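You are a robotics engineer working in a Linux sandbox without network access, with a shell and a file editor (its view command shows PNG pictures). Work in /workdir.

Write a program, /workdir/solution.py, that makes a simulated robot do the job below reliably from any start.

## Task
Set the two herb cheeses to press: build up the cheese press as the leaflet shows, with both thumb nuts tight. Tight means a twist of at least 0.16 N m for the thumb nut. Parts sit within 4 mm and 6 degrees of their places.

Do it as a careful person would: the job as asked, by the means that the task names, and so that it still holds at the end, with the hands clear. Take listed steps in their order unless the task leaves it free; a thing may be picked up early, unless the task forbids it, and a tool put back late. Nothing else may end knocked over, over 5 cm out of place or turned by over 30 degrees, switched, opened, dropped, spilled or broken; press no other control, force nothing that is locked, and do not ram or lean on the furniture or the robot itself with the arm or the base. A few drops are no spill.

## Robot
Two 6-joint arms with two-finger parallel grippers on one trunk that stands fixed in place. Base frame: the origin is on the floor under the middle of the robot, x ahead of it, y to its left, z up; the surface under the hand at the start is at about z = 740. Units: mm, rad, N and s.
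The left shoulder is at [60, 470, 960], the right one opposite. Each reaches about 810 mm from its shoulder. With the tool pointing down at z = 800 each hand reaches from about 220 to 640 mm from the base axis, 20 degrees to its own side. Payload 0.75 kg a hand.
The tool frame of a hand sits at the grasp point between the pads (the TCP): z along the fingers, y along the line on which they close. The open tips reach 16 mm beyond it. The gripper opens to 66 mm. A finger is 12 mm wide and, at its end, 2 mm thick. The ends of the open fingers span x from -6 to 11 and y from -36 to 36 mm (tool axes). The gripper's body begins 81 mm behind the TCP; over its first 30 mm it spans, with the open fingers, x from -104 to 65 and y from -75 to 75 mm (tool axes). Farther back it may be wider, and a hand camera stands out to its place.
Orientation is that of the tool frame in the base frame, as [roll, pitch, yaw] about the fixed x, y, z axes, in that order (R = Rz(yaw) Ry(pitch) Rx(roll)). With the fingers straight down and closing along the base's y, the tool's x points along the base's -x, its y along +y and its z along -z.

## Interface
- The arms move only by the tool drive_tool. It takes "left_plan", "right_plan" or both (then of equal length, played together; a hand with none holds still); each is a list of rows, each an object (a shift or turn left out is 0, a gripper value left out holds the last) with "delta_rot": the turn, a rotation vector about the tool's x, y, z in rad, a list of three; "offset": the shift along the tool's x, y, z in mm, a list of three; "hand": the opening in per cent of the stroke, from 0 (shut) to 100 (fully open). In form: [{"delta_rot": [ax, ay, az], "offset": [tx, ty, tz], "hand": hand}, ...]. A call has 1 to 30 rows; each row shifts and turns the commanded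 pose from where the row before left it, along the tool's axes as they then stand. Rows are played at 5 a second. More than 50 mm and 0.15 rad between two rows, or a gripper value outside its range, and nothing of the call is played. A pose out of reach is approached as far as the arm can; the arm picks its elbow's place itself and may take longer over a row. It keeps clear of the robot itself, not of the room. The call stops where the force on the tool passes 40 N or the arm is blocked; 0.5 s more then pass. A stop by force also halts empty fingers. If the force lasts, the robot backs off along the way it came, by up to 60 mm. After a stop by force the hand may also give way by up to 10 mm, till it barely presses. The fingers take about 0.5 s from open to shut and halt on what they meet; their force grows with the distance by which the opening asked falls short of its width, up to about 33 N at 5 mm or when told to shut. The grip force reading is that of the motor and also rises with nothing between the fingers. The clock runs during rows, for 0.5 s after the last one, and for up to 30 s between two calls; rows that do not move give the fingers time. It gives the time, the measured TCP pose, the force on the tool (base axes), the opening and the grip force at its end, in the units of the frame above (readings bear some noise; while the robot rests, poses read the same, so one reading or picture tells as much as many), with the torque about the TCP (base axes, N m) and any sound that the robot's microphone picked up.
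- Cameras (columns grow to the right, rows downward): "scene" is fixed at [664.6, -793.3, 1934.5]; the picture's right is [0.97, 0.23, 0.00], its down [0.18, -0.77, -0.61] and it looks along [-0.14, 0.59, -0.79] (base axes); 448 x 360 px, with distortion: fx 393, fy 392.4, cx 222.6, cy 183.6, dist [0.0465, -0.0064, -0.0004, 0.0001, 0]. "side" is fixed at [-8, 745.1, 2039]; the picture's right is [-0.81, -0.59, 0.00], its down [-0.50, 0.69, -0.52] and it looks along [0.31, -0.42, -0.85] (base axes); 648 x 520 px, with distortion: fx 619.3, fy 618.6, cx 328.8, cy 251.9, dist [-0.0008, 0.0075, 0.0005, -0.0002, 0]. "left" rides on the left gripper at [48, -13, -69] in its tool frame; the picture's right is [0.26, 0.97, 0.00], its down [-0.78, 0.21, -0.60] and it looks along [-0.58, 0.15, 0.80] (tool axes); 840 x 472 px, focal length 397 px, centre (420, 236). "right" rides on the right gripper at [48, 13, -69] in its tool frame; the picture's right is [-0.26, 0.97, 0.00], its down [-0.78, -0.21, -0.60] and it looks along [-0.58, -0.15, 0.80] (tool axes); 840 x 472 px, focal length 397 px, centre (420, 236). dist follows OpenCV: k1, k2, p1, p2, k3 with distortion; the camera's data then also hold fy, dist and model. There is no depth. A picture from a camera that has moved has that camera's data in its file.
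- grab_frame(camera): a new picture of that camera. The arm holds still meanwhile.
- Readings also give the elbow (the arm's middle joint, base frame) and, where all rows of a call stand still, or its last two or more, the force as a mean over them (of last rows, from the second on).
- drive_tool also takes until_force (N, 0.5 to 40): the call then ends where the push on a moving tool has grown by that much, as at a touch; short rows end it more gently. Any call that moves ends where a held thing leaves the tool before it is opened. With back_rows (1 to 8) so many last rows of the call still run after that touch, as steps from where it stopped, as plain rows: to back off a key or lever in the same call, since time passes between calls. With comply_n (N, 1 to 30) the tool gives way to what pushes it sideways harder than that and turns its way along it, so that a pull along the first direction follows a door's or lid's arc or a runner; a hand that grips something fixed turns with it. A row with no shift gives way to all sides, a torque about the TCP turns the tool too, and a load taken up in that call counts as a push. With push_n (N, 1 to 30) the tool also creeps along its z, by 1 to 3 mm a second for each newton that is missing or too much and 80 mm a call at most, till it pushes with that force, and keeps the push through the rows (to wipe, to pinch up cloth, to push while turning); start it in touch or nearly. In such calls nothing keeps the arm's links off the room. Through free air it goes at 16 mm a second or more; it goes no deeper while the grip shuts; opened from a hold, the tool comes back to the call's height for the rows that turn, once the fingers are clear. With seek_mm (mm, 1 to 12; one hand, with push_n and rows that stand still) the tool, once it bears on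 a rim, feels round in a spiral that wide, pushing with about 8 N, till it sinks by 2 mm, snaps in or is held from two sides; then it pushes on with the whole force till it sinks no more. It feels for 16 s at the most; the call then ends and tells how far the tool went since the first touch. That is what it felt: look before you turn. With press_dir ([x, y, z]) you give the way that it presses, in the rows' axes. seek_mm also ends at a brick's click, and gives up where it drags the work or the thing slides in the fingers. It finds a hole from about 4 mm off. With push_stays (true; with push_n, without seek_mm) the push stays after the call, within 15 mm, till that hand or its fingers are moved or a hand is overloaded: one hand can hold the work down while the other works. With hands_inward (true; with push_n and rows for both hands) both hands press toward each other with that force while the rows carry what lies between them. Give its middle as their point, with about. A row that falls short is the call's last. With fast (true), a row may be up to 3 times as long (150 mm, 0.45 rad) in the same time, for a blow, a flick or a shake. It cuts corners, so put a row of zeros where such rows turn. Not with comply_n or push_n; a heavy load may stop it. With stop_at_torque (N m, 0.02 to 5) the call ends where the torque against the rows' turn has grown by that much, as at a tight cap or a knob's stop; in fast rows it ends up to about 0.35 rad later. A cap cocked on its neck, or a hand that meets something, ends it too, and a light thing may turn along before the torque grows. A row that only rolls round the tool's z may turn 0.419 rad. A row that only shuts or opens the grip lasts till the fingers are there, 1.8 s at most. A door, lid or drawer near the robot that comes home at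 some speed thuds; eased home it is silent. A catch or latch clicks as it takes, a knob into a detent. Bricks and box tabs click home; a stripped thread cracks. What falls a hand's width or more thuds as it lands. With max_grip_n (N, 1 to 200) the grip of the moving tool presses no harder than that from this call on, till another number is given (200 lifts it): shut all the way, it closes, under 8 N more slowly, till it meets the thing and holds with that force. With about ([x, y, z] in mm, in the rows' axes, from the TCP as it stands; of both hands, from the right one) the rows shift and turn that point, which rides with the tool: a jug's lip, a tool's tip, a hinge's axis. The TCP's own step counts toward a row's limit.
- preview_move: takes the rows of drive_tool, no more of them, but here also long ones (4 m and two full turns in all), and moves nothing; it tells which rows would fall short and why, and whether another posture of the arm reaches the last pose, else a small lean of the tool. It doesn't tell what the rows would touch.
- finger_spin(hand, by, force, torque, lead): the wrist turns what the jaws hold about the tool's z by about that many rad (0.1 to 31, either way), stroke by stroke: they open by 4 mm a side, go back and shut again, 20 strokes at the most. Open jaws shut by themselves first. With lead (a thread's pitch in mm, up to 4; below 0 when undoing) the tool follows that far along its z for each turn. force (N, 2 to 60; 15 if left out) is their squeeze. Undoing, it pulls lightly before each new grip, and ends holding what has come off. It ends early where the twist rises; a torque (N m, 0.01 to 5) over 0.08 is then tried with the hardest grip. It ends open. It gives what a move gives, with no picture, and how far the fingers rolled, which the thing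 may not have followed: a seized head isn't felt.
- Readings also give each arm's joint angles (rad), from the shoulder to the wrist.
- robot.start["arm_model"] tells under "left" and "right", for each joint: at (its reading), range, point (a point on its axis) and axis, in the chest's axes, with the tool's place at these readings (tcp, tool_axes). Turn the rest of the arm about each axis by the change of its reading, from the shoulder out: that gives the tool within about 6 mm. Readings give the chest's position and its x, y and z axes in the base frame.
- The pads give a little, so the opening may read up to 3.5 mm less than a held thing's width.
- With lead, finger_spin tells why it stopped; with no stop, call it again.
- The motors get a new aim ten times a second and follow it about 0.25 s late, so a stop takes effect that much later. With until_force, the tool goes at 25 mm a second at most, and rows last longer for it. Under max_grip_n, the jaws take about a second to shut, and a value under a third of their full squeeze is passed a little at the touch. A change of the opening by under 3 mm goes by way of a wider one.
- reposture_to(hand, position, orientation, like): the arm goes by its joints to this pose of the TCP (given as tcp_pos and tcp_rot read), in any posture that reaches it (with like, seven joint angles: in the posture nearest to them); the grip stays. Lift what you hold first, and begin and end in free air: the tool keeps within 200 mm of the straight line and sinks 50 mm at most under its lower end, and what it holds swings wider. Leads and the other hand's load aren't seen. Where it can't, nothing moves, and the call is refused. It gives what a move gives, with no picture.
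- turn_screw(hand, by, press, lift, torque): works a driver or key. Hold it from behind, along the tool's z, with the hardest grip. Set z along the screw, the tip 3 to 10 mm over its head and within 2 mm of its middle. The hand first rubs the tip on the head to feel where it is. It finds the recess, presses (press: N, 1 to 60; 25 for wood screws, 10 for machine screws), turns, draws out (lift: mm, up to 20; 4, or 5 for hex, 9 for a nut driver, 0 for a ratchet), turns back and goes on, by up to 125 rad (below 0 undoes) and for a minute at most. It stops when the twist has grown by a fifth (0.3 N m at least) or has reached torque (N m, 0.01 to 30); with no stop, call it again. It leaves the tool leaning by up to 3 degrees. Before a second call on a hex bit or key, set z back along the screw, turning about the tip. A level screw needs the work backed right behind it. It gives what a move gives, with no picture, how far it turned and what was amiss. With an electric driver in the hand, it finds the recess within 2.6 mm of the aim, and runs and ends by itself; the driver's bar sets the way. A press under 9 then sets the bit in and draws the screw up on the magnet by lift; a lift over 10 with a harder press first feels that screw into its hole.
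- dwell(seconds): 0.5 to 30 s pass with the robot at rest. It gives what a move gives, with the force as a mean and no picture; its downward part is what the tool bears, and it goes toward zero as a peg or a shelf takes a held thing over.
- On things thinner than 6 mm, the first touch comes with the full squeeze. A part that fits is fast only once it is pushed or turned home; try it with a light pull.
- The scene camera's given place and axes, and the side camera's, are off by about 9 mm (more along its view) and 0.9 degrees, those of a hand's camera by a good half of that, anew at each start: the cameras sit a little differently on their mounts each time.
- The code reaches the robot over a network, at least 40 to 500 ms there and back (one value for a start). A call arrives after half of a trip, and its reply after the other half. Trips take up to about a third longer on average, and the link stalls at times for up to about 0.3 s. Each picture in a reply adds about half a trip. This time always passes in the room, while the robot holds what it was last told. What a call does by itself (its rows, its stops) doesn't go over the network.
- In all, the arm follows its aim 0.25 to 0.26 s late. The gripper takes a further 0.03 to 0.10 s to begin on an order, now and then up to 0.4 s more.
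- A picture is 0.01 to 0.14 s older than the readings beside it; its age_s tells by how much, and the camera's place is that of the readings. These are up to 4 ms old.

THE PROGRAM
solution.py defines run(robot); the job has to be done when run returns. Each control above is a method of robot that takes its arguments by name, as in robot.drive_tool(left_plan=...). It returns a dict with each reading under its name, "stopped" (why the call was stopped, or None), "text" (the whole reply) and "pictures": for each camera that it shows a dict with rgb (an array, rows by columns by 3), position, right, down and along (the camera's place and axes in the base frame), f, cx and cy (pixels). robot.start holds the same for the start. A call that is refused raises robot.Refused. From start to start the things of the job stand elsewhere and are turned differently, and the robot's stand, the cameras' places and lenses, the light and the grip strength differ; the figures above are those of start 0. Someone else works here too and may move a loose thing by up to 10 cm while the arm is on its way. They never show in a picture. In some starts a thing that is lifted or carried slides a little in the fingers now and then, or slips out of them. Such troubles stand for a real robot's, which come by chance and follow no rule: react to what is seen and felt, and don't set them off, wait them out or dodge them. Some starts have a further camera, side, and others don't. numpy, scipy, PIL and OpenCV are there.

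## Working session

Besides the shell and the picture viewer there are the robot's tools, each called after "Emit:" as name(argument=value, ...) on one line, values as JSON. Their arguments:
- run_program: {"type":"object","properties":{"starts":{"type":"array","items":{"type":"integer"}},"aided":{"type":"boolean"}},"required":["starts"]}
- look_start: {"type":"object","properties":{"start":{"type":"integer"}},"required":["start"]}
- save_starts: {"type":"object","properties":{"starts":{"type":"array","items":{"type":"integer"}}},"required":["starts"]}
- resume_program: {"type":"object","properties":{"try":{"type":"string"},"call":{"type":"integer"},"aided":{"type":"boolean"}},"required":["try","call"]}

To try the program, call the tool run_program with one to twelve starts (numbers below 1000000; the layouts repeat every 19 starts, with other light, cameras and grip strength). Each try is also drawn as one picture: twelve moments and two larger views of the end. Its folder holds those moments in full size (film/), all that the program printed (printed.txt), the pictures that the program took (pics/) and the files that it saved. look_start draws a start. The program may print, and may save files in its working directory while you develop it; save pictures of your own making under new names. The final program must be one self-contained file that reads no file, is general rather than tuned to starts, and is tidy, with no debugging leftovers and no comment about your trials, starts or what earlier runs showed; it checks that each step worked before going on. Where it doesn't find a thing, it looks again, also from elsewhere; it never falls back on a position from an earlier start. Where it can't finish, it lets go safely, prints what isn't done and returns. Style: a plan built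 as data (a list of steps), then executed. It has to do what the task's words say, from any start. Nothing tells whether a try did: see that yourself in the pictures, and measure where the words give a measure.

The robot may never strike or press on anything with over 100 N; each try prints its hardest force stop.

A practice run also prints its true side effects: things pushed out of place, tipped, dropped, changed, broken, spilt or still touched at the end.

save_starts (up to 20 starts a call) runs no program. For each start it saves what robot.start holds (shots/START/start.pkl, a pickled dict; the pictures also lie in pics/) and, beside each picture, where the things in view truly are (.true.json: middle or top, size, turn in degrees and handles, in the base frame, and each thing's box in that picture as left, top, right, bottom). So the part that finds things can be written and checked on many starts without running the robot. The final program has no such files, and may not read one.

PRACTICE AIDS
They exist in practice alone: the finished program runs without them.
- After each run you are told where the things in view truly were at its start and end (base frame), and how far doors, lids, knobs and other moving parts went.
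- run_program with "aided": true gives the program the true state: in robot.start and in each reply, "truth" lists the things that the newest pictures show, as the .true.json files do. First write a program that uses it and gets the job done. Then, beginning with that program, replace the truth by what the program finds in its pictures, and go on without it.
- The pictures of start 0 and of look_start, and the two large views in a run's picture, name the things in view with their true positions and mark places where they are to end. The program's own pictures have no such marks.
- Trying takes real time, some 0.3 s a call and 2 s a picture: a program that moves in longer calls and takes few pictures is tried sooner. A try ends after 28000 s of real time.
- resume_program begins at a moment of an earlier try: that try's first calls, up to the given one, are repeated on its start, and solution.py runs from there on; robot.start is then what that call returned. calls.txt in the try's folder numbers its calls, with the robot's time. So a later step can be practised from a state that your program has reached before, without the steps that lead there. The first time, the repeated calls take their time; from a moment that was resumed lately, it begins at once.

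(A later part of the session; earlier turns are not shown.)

```bash
cd /workdir/dev; cat src/d_world.py
```

```text
# ---------------------------------------------------------------------------- the arms' geometry

SHOULDERS = {"left": np.array([60.0, 470.0, 960.0]), "right": np.array([60.0, -470.0, 960.0])}
MOUNTS = {"left": frame((48, -13, -69), np.radians([-31.13, -23.9, 72.39])),
          "right": frame((48, 13, -69), np.radians([-25.68, -33.25, 100.75]))}
UPPER_ARM, FOREARM, HAND = np.array([59.55, 0, 300]), 300.0, 199.7
JOINT_AXES = np.eye(3)[[2, 1, 1, 2, 1, 2]]
JOINT_SHIFTS = np.array([(0, 0, 0), (0, 0, 0), UPPER_ARM, UP * FOREARM, (0, 0, 0), (0, 0, 0)])


def joint_frames(side, joints):
    frames = [frame(SHOULDERS[side])]
    for shift, axis, angle in zip(JOINT_SHIFTS, JOINT_AXES, joints):
        frames.append(frames[-1] @ frame(shift, axis * angle))
    return frames[1:]


def forward(side, joints):
    return joint_frames(side, joints)[-1] @ rise(HAND)


def backward(side, poses):
    """The joint angles for tool poses, elbow up; a pose out of reach gets a straight arm."""
    x, y, z = (poses[..., :3, 3] - HAND * poses[..., :3, 2] - SHOULDERS[side]).T
    upper, kink = norm(UPPER_ARM), np.arctan2(UPPER_ARM[0], UPPER_ARM[2])
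    bend = np.arccos(np.clip((x * x + y * y + z * z - upper ** 2 - FOREARM ** 2) / (2 * upper * FOREARM), -1, 1))
    waist = np.arctan2(y, x)
    lean = np.arctan2(np.hypot(x, y), z) - kink - np.arctan2(FOREARM * np.sin(bend), upper + FOREARM * np.cos(bend))
    forearm = Rotation.from_euler("ZY", np.transpose([waist, lean + bend + kink])).as_matrix()
    hand = np.swapaxes(forearm, -1, -2) @ poses[..., :3, :3]
    return np.transpose([waist, lean, bend + kink, np.arctan2(hand[..., 1, 2], hand[..., 0, 2]),
                         np.arccos(np.clip(hand[..., 2, 2], -1, 1)), np.arctan2(hand[..., 2, 1], -hand[..., 2, 0])])


class Chain:
    """An arm's geometry with what is known of its errors: the offsets of its joint readings, of its
    shoulder and of its tool, and a small remainder at the tool that changes with the posture."""
    SPREAD = np.r_[np.array([2, 1, 1, 4, 2, 3.5]) * DEG,
                   [4, 4, 2], np.repeat([0.12 * DEG, 1.2, 0.25 * DEG, 0.4, 0.07 * DEG], 3)]
    SIZE, REMAINDER = len(SPREAD), slice(18, None)

    def __init__(self, side):
        self.side, self.mount, self.tint = side, MOUNTS[side], TABLE_TINT
        self.errors = np.zeros(self.SIZE)
        self.joints = self.joints_at_look = np.zeros(6)

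    def prior(self):
        """The errors' covariance: the tool may be degrees off, but its tips only some millimetres."""
        joints = backward(self.side, frame(SHOULDERS[self.side] + (520, 0, -140), (0, np.pi, 0)))
        tips = np.array([forward(self.side, joints + step)[:3, 3] for step in 1e-4 * np.eye(6)])
        slopes = np.pad((tips - forward(self.side, joints)[:3, 3]) / 1e-4, ((0, self.SIZE - 6), (0, 0)))
        return inv(np.diag(self.SPREAD ** -2.0) + slopes @ slopes.T / 3.0 ** 2)

    def misfits(self):
        """The displacements of the shoulder and of the tool."""
        tool = self.errors[12:18] + self.errors[self.REMAINDER]
        return frame(self.errors[6:9]) @ about(SHOULDERS[self.side], self.errors[9:12]), frame(tool[:3], tool[3:])

    def pose_at(self, joints):
        shoulder, tool = self.misfits()
        return shoulder @ forward(self.side, joints + self.errors[:6]) @ tool

    def pose(self):
        return self.pose_at(self.joints)

    def camera(self):
        return self.pose() @ self.mount

    def joints_for(self, pose):
        """What the joints read when the tool truly has this pose."""
        shoulder, tool = self.misfits()
        return backward(self.side, inv(shoulder) @ pose @ inv(tool)) - self.errors[:6]

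    def wrist(self, poses):
        """Where the wrist is, from the shoulder, when the tool has these poses."""
        return poses[..., :3, 3] - HAND * poses[..., :3, 2] - SHOULDERS[self.side] - self.errors[6:9]

    def slopes(self, points, gradients):
        """Pixels per unit of each error, for points that stand still in the room."""
        frames = joint_frames(self.side, self.joints + self.errors[:6])
        joints = [cross(points - at[:3, 3], gradients) @ (at[:3, :3] @ axis) for at, axis in zip(frames, JOINT_AXES)]
        pose = self.pose()
        tool = motion_slopes(points, gradients, pose[:3, 3], pose[:3, :3])
        return -np.c_[np.transpose(joints), motion_slopes(points, gradients, SHOULDERS[self.side], np.eye(3)),
                      tool, tool]

    def shift(self, step):
        self.errors = self.errors + step


def align_roughly(views):
    """Set the offsets of the arms' joints and shoulders so that the landmarks of all views fall together."""
    arms, seen = list(dict.fromkeys(arm for arm, _ in views)), []
    for arm, picture in views:
        arm.joints = picture.joints
        seen.append(landmarks(picture, arm.camera()))
    names = [(view, kind) for view, marks in enumerate(seen) for kind, _ in marks]
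    pairs = np.array([(i, j) for (i, first), (j, second) in itertools.combinations(enumerate(names), 2)
                      if first[0] != second[0] and first[1] == second[1]], int).reshape(-1, 2)

    def gaps(offsets):
        spots = []
        for arm, own in zip(arms, offsets.reshape(-1, 8)):
            arm.errors = np.pad(own, (0, Chain.SIZE - 8))
        for (arm, picture), marks in zip(views, seen):
            arm.joints = picture.joints
            camera = arm.camera()
            spots += [on_level(camera, pixel[None], TABLE + KINDS[kind].prisms[0].middle[2])[0, :2]
                      for kind, pixel in marks]
        return np.subtract(*np.reshape(spots, (-1, 2))[pairs.T]).ravel()

    information = inv(block_diag(*(arm.prior()[:8, :8] for arm in arms)))
    offsets = np.zeros(len(information))
    for scale in np.geomspace(45, 5, 14):
        now = gaps(offsets)
        slopes = np.transpose([gaps(offsets + step) - now for step in 1e-4 * np.eye(len(offsets))]) / 1e-4
        weights = np.repeat((1 + (norm(now.reshape(-1, 2), axis=1) / scale) ** 2) ** -2.0, 2) / scale ** 2
        offsets -= np.linalg.solve(information + slopes.T @ (slopes * weights[:, None]),
                                   slopes.T @ (weights * now) + information @ offsets)
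    gaps(offsets)


# ---------------------------------------------------------------------------- what is where

ON_TABLE = np.array([40, 40, 0.2, 0.15 * DEG, 0.15 * DEG, 20 * DEG])
SHIFTED = np.array([15, 15, 0, 0, 0, 10 * DEG])
PERCHED = np.array([40, 40, 5, 5 * DEG, 5 * DEG, 20 * DEG])  # a cheese may stand on the slate or on its edge

# The share of a thing's outline that was in view, and the shares of that part which lay on an
# edge, had the thing's colour inside, and had another colour outside as well.
Sighting = namedtuple("Sighting", "share sharp coloured distinct")
UNSEEN = Sighting(0, 0, 0, 0)
FAINT, BORE, OUTER = range(3)
NEAR = 680.0  # things farther from the camera are neither entered nor struck off


def pooled(sightings):
    """Several sightings as one, each weighted by its share."""
    table = np.array(sightings, float)
    return Sighting(table[:, 0].sum(), *(table[:, 0] @ table[:, 1:] / max(table[:, 0].sum(), 1e-9)))


def overlap(kind, pose, other_kind, other_pose):
    """Whether two things of one colour would take up much the same room."""
    first, second = KINDS[kind].prisms[0], KINDS[other_kind].prisms[0]
    between = inv(pose) @ other_pose
    return KINDS[kind].colour == KINDS[other_kind].colour and min(
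        first.distance(apply(between, second.middle)), second.distance(apply(inv(between), first.middle))) < 8


class Thing:
    """A part. Its parent is None in the room, the base once it is fitted, an arm while it is held."""

    def __init__(self, kind):
        self.kind, self.prisms = kind, KINDS[kind].prisms
        self.local = self.parent = None
        self.sighting, self.evidence, self.pinned = UNSEEN, 0.0, False

    def pose(self):
        return self.local if self.parent is None else self.parent.pose() @ self.local

    def shift(self, step):
        self.local = nudged(self.local, step)

    def turn_half_a_lobe(self):
        self.local = self.local @ spin(np.pi / 8)

    def seen(self):
        """Whether the last picture showed it where it is thought to be."""
        return self.sighting.share > 0.08 and self.sighting.coloured > 0.6 and self.sighting.sharp > 0.35


class World:
    """One Kalman filter over the arms' errors and the poses of all things, fed by their outlines."""

    def __init__(self, arms):
        self.arms, self.things = arms, []
        self.covariance = None
        self.forget()

    def forget(self):
        self.things = []
        self.covariance = block_diag(*(arm.prior() for arm in self.arms))

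    def block(self, member):
        if member in self.arms:
            start = Chain.SIZE * self.arms.index(member)
            return slice(start, start + Chain.SIZE)
        start = Chain.SIZE * len(self.arms) + 6 * self.things.index(member)
        return slice(start, start + 6)

    def drop(self, thing):
        block = self.block(thing)
        self.covariance = np.delete(np.delete(self.covariance, block, 0), block, 1)
        self.things.remove(thing)

    def put(self, thing, pose, spread, parent=None, pivot=None):
        """Enter a thing at a pose, in place of what was known of it."""
        if thing in self.things:
            self.drop(thing)
        thing.parent, thing.local = parent, pose if parent is None else inv(parent.pose()) @ pose
        self.things.append(thing)
        self.covariance = np.pad(self.covariance, (0, 6))
        self.doubt(thing, spread, pivot)

    def doubt(self, thing, spread, pivot=None):
        """Add uncertainty to a thing's pose, in its parent's axes; turns are about the pivot."""
        root = np.diag(np.array(spread, float))
        if pivot is not None:
            root[:3, 3:] = cross(root[3:, 3:], thing.local[:3, 3] - pivot).T
        self.covariance[self.block(thing), self.block(thing)] += root @ root.T

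    def loose(self, kind):
        """The things of a kind that stand about, the best attested first."""
        return sorted((thing for thing in self.things if thing.kind == kind and thing.parent is None),
                      key=lambda thing: -thing.evidence)

    def in_view(self, camera):
        shown = []
        for thing in self.things:
            local = apply(inv(camera) @ thing.pose(), np.vstack([prism.vertices[::4] for prism in thing.prisms]))
            inside = (abs(pixels_of(local) - CENTRE) < SIZE / 2).all(1) & (local[:, 2] > 10)
            if inside.any() and local[inside, 2].min() < 750:
                shown.append(thing)
        return shown

    def outlines(self, camera, picture):
        """For each thing in view: its visible edge points and normals in its own frame, their roles,
        and the share of its outline that they make up."""
        shown, eye = self.in_view(camera), camera[:3, 3]
        bodies = [(index, thing.pose(), prism) for index, thing in enumerate(shown) for prism in thing.prisms]
        pieces = []
        for number, (index, pose, prism) in enumerate(bodies):
            points, normals, outer = prism.edges(apply(inv(pose), eye))
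            placed = apply(pose, points)
            pixels = pixels_of((placed - eye) @ camera[:3, :3])
            roles = np.where(prism.faint, FAINT, np.where(outer, OUTER, BORE))
            pieces.append(np.c_[points, normals, placed, roles, np.tile((index, number), (len(points), 1)),
                                lookup(picture.labels, pixels) != LABEL["unseen"]][thinned(pixels, 3.5)])
        if not pieces:
            return {}
        table = np.vstack(pieces)
        placed, roles, owners, numbers, visible = table[:, 6:9], *table[:, 9:12].T, table[:, 12] > 0
        for number, (_, pose, prism) in enumerate(bodies):
            tested = visible & (numbers != number)
            visible[tested] = ~prism.hides(apply(inv(pose), eye), apply(inv(pose), placed[tested]))
        outlines = {}
        for index, thing in enumerate(shown):
            own = visible & (owners == index)
            if (own & (roles > FAINT)).sum() > 5 or own.sum() > 20:
                share = visible[(owners == index) & (roles > FAINT)].mean()
                outlines[thing] = table[own, :3], table[own, 3:6], roles[own], share
        return outlines

    def measure(self, arm, picture, outlines, window):
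        """How far the picture's edges lie from the outlines, and how that changes with the state."""
        owners = np.repeat(np.arange(len(outlines)), [len(outline[2]) for outline in outlines.values()])
        poses = np.array([thing.pose() for thing in outlines])[owners]
        points, normals, roles = (np.concatenate(column) for column in list(zip(*outlines.values()))[:3])
        points = np.einsum("nij,nj->ni", poses[:, :3, :3], points) + poses[:, :3, 3]
        pixels, across, gradients = in_picture(arm.camera(), points, np.einsum("nij,nj->ni", poses[:, :3, :3], normals))
        slopes = np.zeros((len(points), len(self.covariance)))
        slopes[:, self.block(arm)] = arm.slopes(points, gradients)
        for index, member in enumerate(outlines):
            own = owners == index
            while isinstance(member, Thing):
                axes = np.eye(3) if member.parent is None else member.parent.pose()[:3, :3]
                slopes[own, self.block(member)] = motion_slopes(points[own], gradients[own], member.pose()[:3, 3], axes)
                member = member.parent
            if member is arm:
                slopes[own, self.block(arm)] = 0
        windows = np.clip(3 * np.sqrt(((slopes @ self.covariance) * slopes).sum(1)) + 1, 2, window)
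        offsets, found = picture.sharp_edges(pixels, across, np.minimum(windows, 6))
        colours, wide = np.array([LABEL[KINDS[thing.kind].colour] for thing in outlines])[owners], windows > 6
        if wide.any():
            offsets[wide], found[wide] = picture.colour_edges(pixels[wide], across[wide], windows[wide], colours[wide])
            found &= ~wide | (roles == OUTER)
        inside, outside = (lookup(picture.labels, pixels + step * across) == colours for step in (-2.5, 2.5))
        biases = np.zeros((len(points), len(outlines), 3))
        biases[np.arange(len(points)), owners] = (np.c_[1.5 * (roles != BORE), across]
                                                  * np.hypot(0.2, 0.08 * norm(gradients, axis=1))[:, None])
        for index, (thing, outline) in enumerate(outlines.items()):
            solid, outer = (owners == index) & (roles > FAINT), (owners == index) & (roles == OUTER)
            thing.sighting = UNSEEN if not outer.any() else Sighting(
                outline[3], (found & (abs(offsets) < 1.3))[solid].mean(), inside[outer].mean(),
                (inside & ~outside)[outer].mean())
        self.dbg = owners, roles, offsets, found, gradients, points  #dbg
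        return np.c_[slopes, biases.reshape(len(points), -1)][found], offsets[found]

    def fit(self, arm, picture, widest):
        """Move the estimate till the outlines lie on the picture's edges."""
        total = information = inv(self.covariance)
        moved = np.zeros(len(self.covariance))
        for thing in self.things:
            thing.sighting = UNSEEN
        for windows in ([size for size in (36, 26, 18) if size <= widest], (12, 8, 5), (3, 2, 2)):
            outlines = self.outlines(arm.camera(), picture) if windows else {}
            for window in windows if outlines else ():
                step, total = robust_step(*self.measure(arm, picture, outlines, window), max(window / 4, 0.6),
                                          information, -information @ moved)
                moved += step
                for member in self.arms + self.things:
                    member.shift(step[self.block(member)])
        covariance = inv(total)
        self.covariance = (covariance + covariance.T) / 2

    def snapshot(self):
        return self.covariance.copy(), [arm.errors for arm in self.arms], {thing: thing.local for thing in self.things}

    def restore(self, snapshot):
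        self.covariance, self.things = snapshot[0].copy(), list(snapshot[2])
        for arm, errors in zip(self.arms, snapshot[1]):
            arm.errors = errors
        for thing, local in snapshot[2].items():
            thing.local = local

    def unexplained(self, camera, picture, known):
        """The labels without the known things, and the pixels of the work area that are clear of these."""
        covered, area = np.zeros_like(picture.labels), np.zeros_like(picture.labels)
        for thing in known:
            for prism in thing.prisms:
                paint(covered, apply(inv(camera) @ thing.pose(), prism.vertices), 1)
        spots = apply(inv(camera), corners(*(np.linspace(*span, 30) for span in WORK_AREA.T), (TABLE + 10,)))
        paint(area, spots[spots[:, 2] > 30], 1)
        labels = np.where(covered > 0, np.uint8(LABEL["unseen"]), picture.labels)
        return labels, (area > 0) & (cv2.dilate(covered, np.ones((7, 7), np.uint8)) == 0)

    def discover(self, camera, labels, free):
        """Score, pose and kind of each thing in the free part of a picture."""
        finds = []
        for colour in COLOURS:
            for blob in blobs_of((labels == LABEL[colour]) & free):
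                ground = on_level(camera, blob, TABLE + 10)
                if norm(ground.mean(0) - camera[:3, 3]) > NEAR:
                    continue
                area = cv2.contourArea(ground[:, :2].astype(np.float32))
                matches = [(*match(kind, rise(TABLE), labels, camera, blob), kind) for kind in KINDS
                           if KINDS[kind].colour == colour
                           and 0.35 < area / np.prod(np.ptp(KINDS[kind].prisms[0].rim[:, :2], axis=0)) < 9]
                if matches:
                    finds.append(max(matches, key=lambda found: found[0]))
        return [found for found in finds if found[0] > 0.72]

    def age(self, arm):
        """Let the remainder of the arm's error fade with the way that it has gone since it last looked."""
        kept = min(0.9, np.exp(-norm(arm.joints - arm.joints_at_look) / 0.4))
        remainder = np.arange(len(self.covariance))[self.block(arm)][Chain.REMAINDER]
        self.covariance[remainder] *= kept
        self.covariance[:, remainder] *= kept
        self.covariance[remainder, remainder] += (1 - kept ** 2) * Chain.SPREAD[Chain.REMAINDER] ** 2
        arm.errors, arm.joints_at_look = arm.errors.copy(), arm.joints
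        arm.errors[Chain.REMAINDER] *= kept

    def doubtful(self, camera):
        """The loose things whose outline did not suit the last picture."""
        return [thing for thing in self.things if thing.parent is None and not thing.pinned and thing.sighting.share > 0.35
                and norm(thing.pose()[:3, 3] - camera[:3, 3]) < NEAR
                and (thing.sighting.distinct < 0.65 or thing.sighting.sharp < 0.3)]

    def second_guess(self, arm, picture, before, suspects, change, merit, widest):
        """Fit again from the state before, with a change to the suspects. Return that state with the
        change made to those things whose merit it raises, and whether there are any."""
        was = {thing: merit(thing.sighting) for thing in suspects}
        self.restore(before)
        for thing in suspects:
            change(thing)
        self.fit(arm, picture, widest)
        bettered = [thing for thing in suspects if merit(thing.sighting) > was[thing] + 0.1]
        self.restore(before)
        for thing in bettered:
            change(thing)
        return self.snapshot(), bool(bettered)

    def observe(self, arm, picture, widest=12):
        """Take in a picture: refine what is known, drop what is gone, add what is new."""
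        arm.joints = picture.joints
        self.age(arm)
        knobs = [thing for thing in self.things if thing.kind == "nut" and norm((thing.pose() - arm.camera())[:3, 3]) < 280]
        for knob in knobs:
            self.doubt(knob, np.r_[0, 0, 0, 6 * DEG * knob.local[:3, 2]])
        before = self.snapshot()
        self.fit(arm, picture, widest)
        camera = arm.camera()
        knobs = [knob for knob in knobs if knob.sighting.share > 0.2 and knob.sighting.sharp < 0.6]
        if knobs:
            before, _ = self.second_guess(arm, picture, before, knobs, Thing.turn_half_a_lobe,
                                          lambda sighting: sighting.sharp, widest)
            self.fit(arm, picture, widest)
        if self.doubtful(camera):
            before, shifted = self.second_guess(arm, picture, before, self.doubtful(camera),
                                                lambda thing: self.doubt(thing, SHIFTED),
                                                lambda sighting: max(sighting.distinct, 0.6), 36)
            widest = 36 if shifted else widest
            self.fit(arm, picture, widest)
        doubtful = self.doubtful(camera)
        gone = [thing for thing in doubtful if thing.sighting.share > 0.55 and (
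            thing.sighting.coloured < 0.2 or thing.evidence < 1 and thing.sighting.distinct < 0.35)]
        new = []
        labels, free = self.unexplained(camera, picture, set(self.in_view(camera)) - set(doubtful))
        for score, pose, kind in self.discover(camera, labels, free):
            rivals = [thing for thing in self.things if overlap(thing.kind, thing.pose(), kind, pose)]
            if all(thing in doubtful and (thing.kind == kind or thing.evidence < 1 or thing in gone)
                   and score_of(thing.kind, thing.pose(), labels, camera) < score - 0.1 for thing in rivals):
                gone += [thing for thing in rivals if thing not in gone]
                new.append((kind, pose))
        if gone or new:
            self.restore(before)
            for thing in gone:
                self.drop(thing)
            for kind, pose in new:
                self.put(Thing(kind), pose, PERCHED if kind == "cheese" else ON_TABLE)
            self.fit(arm, picture, max(widest, 18))
        for thing in self.things:
            thing.evidence += thing.sighting.share * (thing.sighting.sharp + thing.sighting.distinct - 1)

    def review(self, views, thing, widest):
        """Fit earlier pictures again; return the sightings of one thing in them."""
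        postures, sightings = [arm.joints for arm in self.arms], []
        for arm, picture in views:
            arm.joints = picture.joints
            self.age(arm)
            self.fit(arm, picture, widest)
            sightings.append(thing.sighting)
        for arm, joints in zip(self.arms, postures):
            arm.joints = joints
        return sightings
```

```bash
cd /workdir/dev; cat src/c_vision.py; cat wrap.py main_sol.py t16.py t19.py
```

```text
# ---------------------------------------------------------------------------- pictures

FOCAL, CENTRE, SIZE = 397.1, np.array([419.5, 235.5]), np.array([840, 472])

# Colours as the log of red and of blue over green, taken against the table's.
SHADES = [  # name, middle, spread, range of the log of brightness
    ("table", (0.0, 0.0), (0.04, 0.06), (-1.3, 9)), ("pale", (0.16, 0.08), (0.04, 0.07), (-0.6, 9)),
    ("dark", (0.15, 0.12), (0.1, 0.1), (-9, -0.6)), ("red", (1.3, -0.15), (0.28, 0.2), (-9, 9)),
    ("tan", (0.41, -0.32), (0.07, 0.16), (-1.4, 9)), ("tan", (0.38, -1.2), (0.1, 0.3), (-1.8, 9)),
    ("blue", (-0.8, 0.62), (0.22, 0.08), (-9, 9)), ("blue", (-0.36, 0.85), (0.16, 0.14), (-9, 9)),
]
COLOURS = ["pale", "dark", "red", "tan", "blue"]
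LABEL = {name: number for number, name in enumerate(["table", *COLOURS, "unseen"])}
TABLE_TINT = np.array([-0.115, -0.15, 5.2])


def pixels_of(points):
    """Pixels of points that are given in the camera's frame."""
    return points[..., :2] / np.maximum(points[..., 2:], 1.0) * FOCAL + CENTRE


def rays_of(camera, pixels):
    return np.c_[(pixels - CENTRE) / FOCAL, np.ones(len(pixels))] @ camera[:3, :3].T


def on_level(camera, pixels, height):
    """Where the pixels' rays meet a level plane."""
    rays = rays_of(camera, pixels)
    return camera[:3, 3] + rays * (height - camera[2, 3]) / np.minimum(rays[:, 2:], -1e-3)


def lookup(image, pixels):
    columns, rows = (np.clip(np.rint(pixels[..., i]).astype(int), 0, SIZE[i] - 1) for i in (0, 1))
    return image[rows, columns]


def paint(mask, points, value):
    """Fill the convex hull of points that are given in the camera's frame."""
    points = points[points[:, 2] > 4]
    if len(points) > 2:
        cv2.fillConvexPoly(mask, cv2.convexHull(pixels_of(points).round().astype(np.int32)), value)


def profiles(image, pixels, normals, steps):
    grid = (pixels[:, None] + normals[:, None] * steps[None, :, None]).astype(np.float32)
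    return cv2.remap(image, grid[..., 0], grid[..., 1], cv2.INTER_LINEAR, borderMode=cv2.BORDER_REPLICATE)


def peaks(strength, steps, windows, least):
    """The strongest peak near the middle of each row, and whether it is a real one."""
    best = (strength * np.exp(-0.5 * (steps / windows[:, None]) ** 2)
            * (abs(steps) <= windows[:, None] + 0.5))[:, 1:-1].argmax(1) + 1
    before, top, after = (strength[np.arange(len(best)), best + i] for i in (-1, 0, 1))
    fine = np.clip(0.5 * (before - after) / np.minimum(before - 2 * top + after, -1e-6), -1, 1)
    return steps[best] + fine * (steps[1] - steps[0]), (top > least) & (top >= np.maximum(before, after))


class Picture:
    """A hand camera's picture with its colour labels and the arm's readings at that moment."""

    def __init__(self, rgb, joints, opening, tint):
        self.joints, self.opening = joints, opening
        self.image = cv2.GaussianBlur(rgb.astype(np.float32), (0, 0), 0.7)
        red, green, blue = cv2.split(np.log(self.image + 8))
        tones = [red - green, blue - green, green]
        sparse = np.stack([tone[::4, ::4].ravel() for tone in tones], 1)
        for spread in (0.08, 0.05):
            like = (norm(sparse[:, :2] - tint[:2], axis=1) < spread) & (abs(sparse[:, 2] - tint[2]) < 0.5)
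            if like.sum() > 1200:
                tint = np.median(sparse[like], 0)
        self.tint = tint
        reds, blues, light = (tone - np.float32(level) for tone, level in zip(tones, tint))
        misfit = np.stack([abs(reds - middle[0]) / spread[0] + abs(blues - middle[1]) / spread[1]
                           + np.float32(50) * ((light < least) | (light > most))
                           for _, middle, spread, (least, most) in SHADES])
        self.labels = np.array([LABEL[shade[0]] for shade in SHADES], np.uint8)[misfit.argmin(0)]

    def mask_fingers(self, mount):
        mask = np.zeros_like(self.labels)
        for piece in finger_pieces(self.opening):
            paint(mask, apply(inv(mount), piece), 1)
        mask = cv2.dilate(mask, np.ones((9, 9), np.uint8))
        mask[:3] = mask[-3:] = mask[:, :3] = mask[:, -3:] = 1
        self.labels[mask > 0] = LABEL["unseen"]

    def sharp_edges(self, pixels, normals, windows):
        """Offsets along the normals to the nearest change of colour or brightness."""
        steps = np.arange(-windows.max() - 1.5, windows.max() + 1.6, 0.5)
        shades = profiles(self.image, pixels, normals, steps)
        change = shades[:, 2:] - shades[:, :-2]
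        return peaks(norm(change - 0.6 * change.mean(2, keepdims=True), axis=2), steps[1:-1], windows, 2.5)

    def colour_edges(self, pixels, normals, windows, colours):
        """Offsets along the normals to the nearest place where a colour ends."""
        steps = np.arange(-round(windows.max()) - 4.5, round(windows.max()) + 5)
        labels = lookup(self.labels, pixels[:, None] + normals[:, None] * steps[None, :, None])
        inside = labels == colours[:, None]
        outside = np.where(labels == LABEL["table"], 1, 0.7 * (~inside & (labels != LABEL["unseen"])))
        count = len(steps) - 5
        strength = (sum(inside[:, i:i + count] for i in range(3)) * sum(outside[:, i:i + count] for i in range(3, 6)))
        return peaks(strength / 9, steps[2:-3] + 0.5, windows, 0.4)


def robust_step(slopes, offsets, scale, information, pull):
    """One Gauss-Newton step that discounts outliers, with the information that results.
    Columns of the slopes beyond the state are biases of unit spread, which are eliminated."""
    size = len(pull)
    prior = np.eye(slopes.shape[1])
    prior[:size, :size] = information
    step, pull = np.zeros(len(prior)), np.pad(pull, (0, len(prior) - size))
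    for _ in range(4):
        weights = 0.3 / (scale ** 2 + (offsets - slopes @ step) ** 2)
        total = prior + slopes.T @ (slopes * weights[:, None])
        step = np.linalg.solve(total, slopes.T @ (weights * offsets) + pull)
    return step[:size], total[:size, :size] - total[:size, size:] @ inv(total[size:, size:]) @ total[size:, :size]


def in_picture(camera, points, normals):
    """Pixels of edge points, the edges' normals there, and pixels per mm of the points' motion."""
    local, across = (points - camera[:3, 3]) @ camera[:3, :3], normals @ camera[:3, :2]
    gain = FOCAL / np.maximum(local[:, 2], 1) / np.maximum(norm(across, axis=1), 1e-3)
    return pixels_of(local), unit(across), normals * gain[:, None]


def motion_slopes(points, gradients, origin, axes):
    """Pixels per mm and per rad of a shift and a turn about the origin, given in these axes."""
    return np.c_[gradients @ axes, cross(points - origin, gradients) @ axes]


def find_mount(pictures, nominal):
    """The camera's true place on the hand, from the outlines of the open fingers."""
    lines = np.array([[(7.8, 2.2, 16.5), (14.2, 15.7, -15)], [(-2, 0, 16.5), (7.8, 0, 16.5)],
                      [(-2, 0, 16.5), (-13.2, 3, -15)]]) + (0, pictures[0].opening / 2, 0)
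    lines = np.vstack([lines, lines * (1, -1, 1)])
    points = np.vstack([np.linspace(*line, 16)[1:-1] for line in lines])
    along = np.repeat(lines[:, 1] - lines[:, 0], 14, 0)
    core = np.repeat([lines[:3].mean((0, 1)), lines[3:].mean((0, 1))], 42, 0)
    brightness = np.median([picture.image.max(2) for picture in pictures], 0)
    information = np.diag(np.r_[4, 4, 11, [0.45 * DEG] * 3] ** -2.0)
    results = []
    for x, y, depth in corners((-5, 5), (-5, 5), (-22, -7, 7, 20)):
        error = np.array([x, y, depth, 0, 0, 0])
        for window in (45, 30, 16, 8, 4, 2, 2):
            mount = nominal @ frame(error[:3], error[3:])
            normals = unit(cross(along, points - mount[:3, 3]))
            normals *= np.sign(((points - core) * normals).sum(1))[:, None]
            pixels, across, gradients = in_picture(mount, points, normals)
            steps = np.arange(-window - 1.5, window + 1.6, 0.5)
            shades = profiles(brightness, pixels, across, steps)
            offsets, found = peaks(shades[:, 2:] - shades[:, :-2], steps[1:-1], np.full(len(points), window), 8)
            slopes = -motion_slopes(points, gradients, mount[:3, 3], mount[:3, :3])
            error += robust_step(slopes[found], offsets[found], max(window / 4, 0.3), information,
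                                 -information @ error)[0]
        results.append(((found & (abs(offsets) < 1)).sum(), nominal @ frame(error[:3], error[3:])))
    find_mount.dbg = sorted(r[0] for r in results)[::-1]  #dbg
    return max(results, key=lambda result: result[0])[1]


def blobs_of(mask):
    """The contours of a mask's patches, without specks and threads."""
    mask = cv2.morphologyEx(mask.astype(np.uint8), cv2.MORPH_CLOSE, np.ones((3, 3), np.uint8))
    mask = cv2.morphologyEx(mask, cv2.MORPH_OPEN, np.ones((5, 5), np.uint8))
    contours = cv2.findContours(mask, cv2.RETR_EXTERNAL, cv2.CHAIN_APPROX_NONE)[0]
    return [contour[:, 0].astype(np.float32) for contour in contours if len(contour) >= 20]


def landmarks(picture, camera):
    """Kind and middle pixel of each patch that is wholly in view and has the size of a known thing."""
    cut = cv2.dilate((picture.labels == LABEL["unseen"]).astype(np.uint8), np.ones((7, 7), np.uint8))
    marks = []
    for colour in COLOURS:
        for blob in blobs_of(picture.labels == LABEL[colour]):
            ground = on_level(camera, blob, TABLE).astype(np.float32)
            moments = cv2.moments(ground[:, :2].copy())
            middle = np.array([moments["m10"], moments["m01"], TABLE * moments["m00"]]) / max(moments["m00"], 1)
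            if lookup(cut, blob).mean() > 0.05 or norm(middle - camera[:3, 3]) > 750:
                continue
            misfits = {}
            for name, kind in KINDS.items():
                if kind.colour == colour:
                    shape = pixels_of(apply(inv(camera), kind.prisms[0].vertices + middle)).astype(np.float32)
                    misfits[name] = abs(np.log(cv2.contourArea(cv2.convexHull(shape)) / cv2.contourArea(blob)))
            if min(misfits.values()) < 0.5:
                marks.append((min(misfits, key=misfits.get), pixels_of(apply(inv(camera), middle))))
    return marks


def bare_outline(kind, pose, camera):
    """Pixels and normals of the line along which a thing of this kind would meet its background."""
    eye = apply(inv(pose), camera[:3, 3])
    prisms = [prism for prism in KINDS[kind].prisms if not prism.faint]
    pieces = []
    for prism in prisms:
        points, normals, keep = prism.edges(eye)
        for other in prisms:
            if other is not prism:
                keep &= ~other.hides(eye, eye + 3 * (points - eye))
        pieces.append(np.c_[points, normals][keep])
    pieces = np.vstack(pieces)
    pixels, across, _ = in_picture(camera, apply(pose, pieces[:, :3]), pieces[:, 3:] @ pose[:3, :3].T)
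    keep = thinned(pixels, max(2, np.ptp(pixels, axis=0).sum() / 45))
    return pixels[keep], across[keep]


def thinned(pixels, spacing):
    """Picks points of a run so that they lie about that many pixels apart."""
    length = np.r_[0, np.cumsum(norm(np.diff(pixels, axis=0), axis=1))]
    return np.diff(length // spacing, prepend=-1) > 0


def contrast(labels, colour, pixels, across, slack):
    """For each point of an outline: how well it parts the colour from a background, 0 to 1."""
    inner, outer = (lookup(labels, pixels + sign * slack * across) for sign in (-1, 1))
    background = np.full(len(LABEL), 0.55)
    background[[LABEL["table"], LABEL["dark"]]] = 1, 0.85
    background[LABEL[colour]] = 0
    seen = (inner != LABEL["unseen"]) & (outer != LABEL["unseen"])
    return np.where(seen, (inner == LABEL[colour]) * background[outer], 0.35)


def slack_for(kind, camera, point):
    """How many pixels an outline may be off in a rough match."""
    size = np.sqrt(np.prod(np.ptp(KINDS[kind].prisms[0].rim[:, :2], axis=0)))
    return max(2.5, 0.06 * size * FOCAL / apply(inv(camera), point)[2])


def score_of(kind, pose, labels, camera):
    return contrast(labels, KINDS[kind].colour, *bare_outline(kind, pose, camera),
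                    slack_for(kind, camera, pose[:3, 3])).mean()


def match(kind, rest, labels, camera, blob):
    """The best score and pose of a thing of this kind, lying in its rest pose, on a blob of pixels."""
    colour, prism = KINDS[kind].colour, KINDS[kind].prisms[0]
    height = apply(rest, prism.middle)[2]
    ground = on_level(camera, blob, height)
    heading = cv2.minAreaRect(ground[:, :2].astype(np.float32))[2] * DEG
    lying = abs(rest[2, 2]) < 0.9
    turns = np.arange(24) * np.pi / 12 if lying else [0, np.pi / 2] if KINDS[kind].turns else [0]
    trials = [(ground.mean(0), heading + turn) for turn in turns]
    slack = slack_for(kind, camera, ground.mean(0))
    reach, step = np.minimum(np.ptp(blob, axis=0) / 2, 14 * slack) + slack, slack
    for swing in (7 * DEG, 3 * DEG, 1.5 * DEG, 0):
        shifts = corners(*(np.arange(-(side // step), side // step + 1) * step for side in reach), (0,))[:, :2]
        results = []
        for middle, heading in trials:
            pose = frame(middle * (1, 1, 0), (0, 0, heading)) @ rest
            pixels, across = bare_outline(kind, pose, camera)
            scores = contrast(labels, colour, pixels + shifts[:, None], across, slack).mean(1)
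            pixel = pixels_of(apply(inv(camera), middle)) + shifts[scores >= scores.max() - 0.01].mean(0)
            results.append((scores.max(), on_level(camera, pixel[None], height)[0], heading))
        score, middle, heading = max(results, key=lambda result: result[0])
        if score < 0.35:
            break
        trials = [(middle, heading + turn) for turn in ((0, -swing, swing) if len(turns) > 1 else (0,))]
        reach, step = (2 * slack, 2 * slack), slack / 2
    return score, frame(middle * (1, 1, 0), (0, 0, heading)) @ rest

# development wrapper: counts calls, saves checkpoints and overlays, prints traces
import os,sys,pickle,time,traceback
os.environ['OMP_NUM_THREADS']='1'
import numpy as np,cv2
import sol
from dbg import overlay
BUDGET=1700;MAXT=4200
class Proxy:
    def __init__(s,robot,n=0): s.__dict__.update(robot=robot,n=n,start=robot.start,Refused=robot.Refused,last=robot.start,limit=n+BUDGET,t0=time.time())
    def __getattr__(s,k):
        f=getattr(s.robot,k)
        def g(**kw):
            if s.n>s.limit or time.time()>s.t0+MAXT: raise KeyboardInterrupt('budget')
            s.n+=1;r=f(**kw)
            if 't' in r: s.last=r
            if k=='grab_frame': cv2.imwrite('raw_%04d.png'%s.n,r['pictures'][kw['camera']]['rgb'][...,::-1],[16,1])
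            if r.get('stopped'): trace('STOPPED',why=r['stopped'][:90])
            for l in r.get('text','').split('\n'):
                if 'sound' in l or 'heard' in l: trace('SOUND',l=l[:100])
            return r
        return g
P=None;LOG=None;SHOWN=0
QUIET={'lower','turn','hover','held'}
def fmt(v):
    if isinstance(v,(float,np.floating)): return '%.2f'%v
    if isinstance(v,np.ndarray): return '['+' '.join('%.2f'%x for x in v.ravel())+']'
    if isinstance(v,tuple): return '('+' '.join(fmt(x) for x in v)+')'
    return str(v)
def trace(tag,**kw):
    line='%d %s '%(P.n,tag)+' '.join('%s=%s'%(k,fmt(v)) for k,v in kw.items())
    LOG.write(line+'\n');LOG.flush()
    if tag not in QUIET and VERBOSE: print(line)
def dump(job,name):
    for a in job.arms: a.robot=None
    pickle.dump((P.n,job),open(name,'wb'))
    for a in job.arms: a.robot=P
def show(job,arm,pic):
    global SHOWN
    SHOWN+=1
    cv2.imwrite('ov_%04d_%03d.jpg'%(P.n,SHOWN),overlay(job.world,arm,pic),[1,85])
def before_look(job,arm,pic,widest):
    c,job.clutter=job.clutter,None
    job.dbg=(arm.side,pic.joints,pic.opening,pic.tint,widest)
    dump(job,'look_%04d.pkl'%P.n);job.clutter=c
def checkpoint(job,todo):
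    dump(job,'ck_%04d.pkl'%P.n);trace('step',name=todo[0].title if todo else 'end',t=P.last['t'],cpu=time.process_time(),wall=time.time()-P.t0)
VERBOSE=False;JOB=None
def setup(robot,ck=None):
    global P,LOG
    LOG=open('trace.txt','w')
    n,old=pickle.load(open(ck,'rb')) if ck else (0,None)
    P=Proxy(robot,n)
    def resume(job,todo):
        global JOB
        JOB=job=old or job
        if old:
            for a in job.arms: a.robot=P;a.droop=np.zeros(6)
            for t in job.world.things: t.prisms=sol.KINDS[t.kind].prisms
            todo=[s for s in todo[1:] if s.title.replace('fit the ','') not in job.parts]
        return job,todo
    sol.trace,sol.show,sol.checkpoint,sol.before_look,sol.resume=trace,show,checkpoint,before_look,resume
    return P
import sys
sys.path.insert(0,'/workdir/dev')
import wrap,sol,traceback
RESUME=None
def run(robot):
    P=wrap.setup(robot,RESUME)
    try: sol.run(P)
    except BaseException:
        traceback.print_exc(file=sys.stdout);wrap.dump(wrap.JOB,'fail.pkl')
# offline planning over the saved layouts
from dbg import *
import sys,json,sol
class Fake:
    def __init__(s,r): s.start=r
def layout(s):
    T={}
    for f in glob.glob(f'/workdir/shots/{s}/pics/*.true.json'):
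        j=json.load(open(f));j=j if isinstance(j,list) else j.get('things',j)
        for t in j: T[(t['name'],*t['centre'])]=t
    return list(T.values())
def make(s):
    job=Job(Fake(pickle.load(open(f'/workdir/shots/{s}/start.pkl','rb'))))
    for t in layout(s):
        k=t['name'].split()[-1]
        if k in KINDS:
            th=Thing(k);job.world.put(th,truthpose(t),SEATED)
    try: job.clutter=pickle.load(open(f'/tmp/cl{s}.pkl','rb'))
    except Exception:
        S=Clutter.SPOTS;job.clutter.foreign=(S[:,0]>705)&(abs(S[:,1])<215);job.clutter.bare=~job.clutter.foreign&(abs(S[:,1])<600)&(S[:,0]>170)&(S[:,0]<860)
    job.parts['base']=job.world.loose('base')[0]
    return job
sol.trace=lambda *a,**k:None
Job.inspect=Job.search=lambda *a,**k:None
def walk(s,stop=None):
    job=make(s);out=[];t0=time.time()
    for st in PLAN:
        if st.action is Job.tighten:
            nut=job.parts[st.details[0]];on=[p for p in job.parts.values() if norm((p.pose()-nut.pose())[:2,3])<6]
            a,g=longest_stroke(job.arms,frame(nut.pose()[:3,3]),job.terrain(*on));out.append('arc:%s%d/%d'%(a.side[0].upper(),round(180-tilt_of(g[0])/DEG),len(g)) if len(g) else 'arc:FAIL')
        if st.action is not Job.fit: continue
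        kind,name,support,place,entry,slack,drop=st.details
        if name==stop: return job,st
        seat=job.parts[support].pose()@frame(place)@rise(drop)
        for _ in range(5):
            try: tr,th,direct=job.plan(kind,seat,entry+35)
            except Setback as e:
                L=job.world.loose(kind);th=L[0] if L else Thing(kind)
                out.append(kind[:3]+(':FAIL(%d,%s)@%d,%d'%(len(job.dbg[0]),[len(v) for v in job.dbg[1].values()],*th.pose()[:2,3]) if 'arm' in str(e) else ':none'));break
            out.append('%s:%s%d%s/%.0f%s'%(kind[:3],tr.arm.side[0].upper(),round(180-tilt_of(tr.grasp)/DEG),'*' if tr.grip.cost else '',tr.cost,'' if direct else '>'))
            if direct: break
            job.world.put(th,tr.goal,SEATED)
        job.world.put(th,seat@rise(-drop),SEATED,job.parts['base']);job.parts[name]=th
    print(s,'%.0fs'%(time.time()-t0),*out,flush=True)
if __name__=='__main__':
  for s in sys.argv[1:]: walk(s)
from t16 import *
def why(s,name):
    job,st=walk(s,name);kind=st.details[0]
    L=job.world.loose(kind)
    for th in L:
        ter=job.terrain(th)
        if holds(ways_for(job.arms,kind),kind,th.pose(),PICK_HOVER,ter): continue
        H=job.clutter.heights();lf=np.argwhere(H==270)*CELL+MAP_CORNER
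        print(s,name,th.pose()[:3,3],'yaw %.0f'%(bearing(th.pose()[:2,0])/DEG),'leaflet x>%d'%lf[abs(lf[:,1])<150,0].min(),'base',job.parts['base'].pose()[:2,3],'%.0f'%(bearing(job.parts['base'].pose()[:2,0])/DEG),'d',[int(norm((th.pose()[:3,3]-SHOULDERS[a.side])[:2])) for a in job.arms])
        out=[];best=1e9
        for way in ways_for(job.arms,kind):
            tools=th.pose()@symmetries(kind)@grasp_of(way.grip,way.tilt)
            best=min(best,norm(way.arm.wrist(tools),axis=1).min())
            stn=strain(way.arm,np.vstack([tools,rise(55)@tools])).reshape(2,-1).max(0)
            R=[]
            for k in np.flatnonzero(np.isfinite(stn)):
                def worst(P,m):
                    r,c=cells_of(P).T;lack=ter.grown[r,c,m]-P[:,2];i=lack.argmax();return lack[i],P[i],ter.grown[r[i],c[i],m]-TABLE,i
                sk=hand_skin(gape(way.grip.width))
                a=worst(apply(tools[k],sk),0);b=worst(forearm_skin(way.arm,tools[k]),1)
                low=apply(tools[k],sk)[sk[:,2]<-30,2].min()-TABLE-4
                R.append((max(a[0],b[0],2-low),'%s%d hand %.0f(h%.0f %s) fore %.0f(h%.0f) low %.0f'%(way.arm.side[0],round(way.tilt/DEG),a[0],a[2],sk[a[3]].round(),b[0],b[2],low)))
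            if R: out.append(min(R))
        print('   min stretch %.0f'%best,*['\n     '+o[1] for o in sorted(out)[:3]])
for s,n in [(0,'bar'),(0,'second nut'),(1,'bar'),(4,'second spring'),(5,'grid'),(5,'bar'),(10,'grid'),(10,'second cheese'),(15,'second cheese'),(15,'bar'),(16,'grid'),(16,'second follower'),(17,'bar')]: why(s,n)
```

```bash
cd /workdir/dev; cat t16.out; cat sheet.py dbg.py; ls /workdir/shots | tr '\n' ' '; ls /workdir/shots/0/pics; ls /tmp/cl*; ls /workdir/runs
```

```text
0 12s tra:L0/4 gri:L0/2 mou:L0/3 mou:L31/5 che:L22/7 che:R46/17 fol:L31/6 fol:R39/10 bar:FAIL(33,[0])@660,-122 spr:R22/4> spr:L0/4 spr:R31/6 was:R31/5> was:L0/4 was:none nut:R22/4> nut:L0/3 nut:FAIL(16,[0])@599,10 arc:L0/45 arc:L31/18
1 12s tra:L0/4 gri:L12/3 mou:L0/3 mou:L12/3 che:R0/4 che:R12/5 fol:R0/3 fol:R31/5 bar:FAIL(57,[0])@604,-75 spr:R12/4 spr:R31/7 was:R12/4 was:R31/7 nut:R12/3 nut:R31/6 arc:R0/45 arc:R31/16
2 12s tra:L0/4 gri:L12/3 mou:L12/3 mou:L22/4 che:R0/4 che:R0/4 fol:R12/3 fol:L39/8 bar:R0/3 spr:R0/4 spr:R22/5 was:R0/4 was:R12/5 nut:R0/3 nut:R22/4 arc:R0/45 arc:R0/45
3 13s tra:L0/2> tra:R0/4 gri:L39/8 mou:L39/8 mou:L39/9 che:R12/4 che:R0/4 fol:R0/3 fol:R0/2 bar:R0/2 spr:R31/6 spr:R0/4 was:R22/6 was:R12/5 nut:R22/5 nut:R0/3 arc:R31/18 arc:R0/45
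4 10s tra:L0/2> tra:R12/4 gri:L31/5 mou:L31/6 mou:L22/8 che:R0/4 che:R22/7 fol:R0/3 fol:R22/4 bar:R12/6 spr:R31/6 spr:FAIL(10,[0])@657,-49 was:R0/4 was:R39/9 nut:R0/3 nut:R39/8 arc:R0/45 arc:L39/14
5 11s tra:L0/4 gri:FAIL(20,[0])@646,56 mou:L0/3 mou:L31/5 che:R22/7 che:R22/7 fol:R22/4 fol:R22/4 bar:FAIL(36,[0])@719,-275 spr:R39/8 spr:R22/5 was:R31/7 was:R22/5 nut:R31/6 nut:R22/4 arc:L0/45 arc:R22/18
6 8s tra:L12/8 gri:L31/8 mou:L31/7 mou:L31/7 che:R12/5 che:R0/4 fol:R12/4 fol:R31/10 bar:R12/4 spr:R39/8 spr:R0/4 was:R31/8 was:R39/9 nut:R31/7 nut:R12/3 arc:L12/20 arc:R0/45
7 10s tra:L0/2> tra:R12/4 gri:L0/2> gri:R22/4 mou:L39/11 mou:L46/19 che:R22/7 che:R12/5 fol:R22/5 fol:R39/9 bar:R24*/10 spr:R39/9 spr:R12/4 was:R39/9 was:R12/4 nut:R39/8 nut:R12/3 arc:L22/15 arc:R0/45
8 12s tra:L0/4 gri:L12/3 mou:L12/3 mou:L12/3 che:R0/4 che:R12/5 fol:R12/3 fol:R31/6 bar:R12/3 spr:R0/4 spr:R39/9 was:R0/4 was:R31/8 nut:R0/3 nut:R31/7 arc:R0/45 arc:L0/45
9 11s tra:L12/5 gri:L22/4 mou:L22/4 mou:L22/5 che:R0/4 che:L46/13 fol:R0/2 fol:R22/4 bar:R12/5 spr:R0/3 spr:R22/6 was:R0/4 was:R31/6 nut:R0/3 nut:R22/4 arc:R0/45 arc:R22/17
10 11s tra:L12/5 gri:FAIL(23,[0])@654,50 mou:L22/4 mou:L12/5 che:R0/4 che:FAIL(22,[0])@715,-128 fol:R22/4 fol:R22/6 bar:R0/2 spr:R22/5 spr:R31/7 was:R12/5 was:R0/4 nut:R22/4 nut:R0/3 arc:R12/21 arc:R0/45
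11 12s tra:L12/5 gri:L22/4 mou:L0/3 mou:L22/4 che:R12/4 che:R39/10 fol:R0/3 fol:L22/4 bar:R16*/8 spr:R22/6 spr:R0/4 was:R22/5 was:R0/4 nut:R22/4 nut:R0/3 arc:L0/45 arc:R0/45
12 14s tra:L12/3> tra:R12/4 gri:L22*/6> gri:R22/4 mou:L39/9 mou:L39/10 che:R31/8 che:R39/11 fol:R31/6 fol:R12/4 bar:R24*/10 spr:R46/11 spr:R12/4 was:R39/10 was:R12/4 nut:R39/9 nut:R12/3 arc:L22/20 arc:R0/45
13 15s tra:L0/4 gri:L12/3 mou:L12/3 mou:L12/4 che:R22/7 che:R22/7 fol:R22/4 fol:R22/4 bar:R0/3> bar:L12/4 spr:R31/7 spr:R31/7 was:R31/6 was:R22/6 nut:R31/6 nut:R22/5 arc:R31/13 arc:L0/45
14 10s tra:L12/8 gri:L31/8 mou:L31/7 mou:L31/8 che:R31/8 che:R12/5 fol:R31/5 fol:R12/4 bar:R24*/11 spr:L22/6 spr:R12/5 was:R46/12 was:R12/4 nut:R46/11 nut:R31/7 arc:L22/21 arc:R0/45
15 10s tra:L0/4 gri:L22/4 mou:L12/3 mou:L0/3 che:R22/7 che:FAIL(21,[0])@643,11 fol:R22/4 fol:R22/4 bar:FAIL(42,[0])@736,-383 spr:R39/8 spr:R22/5 was:R39/8 was:R22/5 nut:R39/7 nut:R12/4 arc:L31/15 arc:L0/45
16 10s tra:L0/2> tra:R0/4 gri:FAIL(17,[0])@723,253 mou:L39/8 mou:L46/12 che:R0/4 che:R12/4 fol:R0/2 fol:FAIL(15,[0])@629,-3 bar:R32*/15 spr:R0/4 spr:R31/7 was:R0/4 was:R22/7 nut:R0/3 nut:R31/5 arc:R0/45 arc:R31/17
17 10s tra:L0/4 gri:L12*/8 mou:L0/3 mou:L22/4 che:R31/8 che:R39/10 fol:L22/4 fol:L46/10 bar:FAIL(31,[0])@672,-266 spr:R31/7 spr:R46/15 was:R31/6 was:R46/16 nut:L22/4 nut:R46/13 arc:L22/18 arc:L0/45
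18 14s tra:L0/4 gri:L12/4 mou:L0/3 mou:L22/3 che:R31/8 che:R31/8 fol:L22/4 fol:R39/7 bar:R16*/8> bar:L0/2 spr:R46/10 spr:R31/6 was:R39/11 was:R31/7 nut:R46/9 nut:R31/5 arc:L0/45 arc:L22/16
import cv2,numpy as np,sys
def sheet(files,cols,out,scale=1.0,labels=None):
    ims=[cv2.imread(f) if isinstance(f,str) else f for f in files]
    ims=[cv2.resize(i,None,fx=scale,fy=scale,interpolation=cv2.INTER_CUBIC if scale>1 else cv2.INTER_AREA) for i in ims]
    h=max(i.shape[0] for i in ims);w=max(i.shape[1] for i in ims)
    rows=(len(ims)+cols-1)//cols
    S=np.zeros((rows*h,cols*w,3),np.uint8)
    for k,i in enumerate(ims):
        r,c=divmod(k,cols);S[r*h:r*h+i.shape[0],c*w:c*w+i.shape[1]]=i
        cv2.putText(S,str(labels[k] if labels else k),(c*w+3,r*h+15),cv2.FONT_HERSHEY_SIMPLEX,0.5,(0,0,255),2)
    cv2.imwrite(out,S)
import numpy as np,cv2,pickle,glob,re,time
import sol
from sol import *
from sheet import sheet
np.set_printoptions(precision=2,suppress=True,linewidth=170)
PAL=np.array([(90,160,90),(255,255,255),(40,40,40),(0,0,255),(80,150,220),(255,0,0),(128,0,128)],np.uint8)
def joints(r,h):
    M=np.eye(4);M[:3,:3]=Rotation.from_euler('xyz',r[h+'_tcp_rot']).as_matrix();M[:3,3]=r[h+'_tcp_pos'];return backward(h,M)
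def overlay(w,arm,pic,sc=1):
    im=cv2.resize(pic.image[...,::-1].astype(np.uint8),None,fx=sc,fy=sc,interpolation=cv2.INTER_CUBIC)
    cam=arm.camera()
    for t,o in w.outlines(cam,pic).items():
        U=pixels_of(apply(inv(cam)@t.pose(),o[0]))
        for u in U: cv2.circle(im,tuple(((u+.5)*sc).astype(int).tolist()),1,(255,0,255),-1)
        cv2.putText(im,'%s %.1f %.1f %.1f %.1f'%(t.kind[:3],*t.sighting),tuple((U.mean(0)*sc).astype(int).tolist()),0,.45,(0,0,160),1)
    return im
def truthpose(t):
    return frame((*t['centre'][:2],t['foot_top_z'][0]),(0,0,t['yaw']*DEG))
0 1 10 11 12 13 14 15 16 17 18 2 3 4 5 6 7 8 9 000_left.json
000_left.png
000_left.true.json
000_right.json
000_right.png
000_right.true.json
000_scene.json
000_scene.png
000_scene.true.json
000_side.json
000_side.png
000_side.true.json
/tmp/cl0.pkl
/tmp/cl10.pkl
/tmp/cl12.pkl
/tmp/cl14.pkl
/tmp/cl15.pkl
/tmp/cl16.pkl
/tmp/cl3.pkl
/tmp/cl4.pkl
/tmp/cl7.pkl
002_start16
003_start0
004_start0
005_start0
006_start0
007_start0
007_start11
007_start4
008_start0
009_start8
010_start8
011_start11
012_start11
013_start0
013_start10
013_start12
013_start14
013_start15
013_start16
013_start17
013_start3
013_start4
013_start7
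014_start8
015_start8
016_start8
017_start8
018_start8
019_start8
020_start2
021_start2
022_start8
023_start8
024_start8
025_start8
026_start8
027_start8
028_start8
029_start8
030_start8
```

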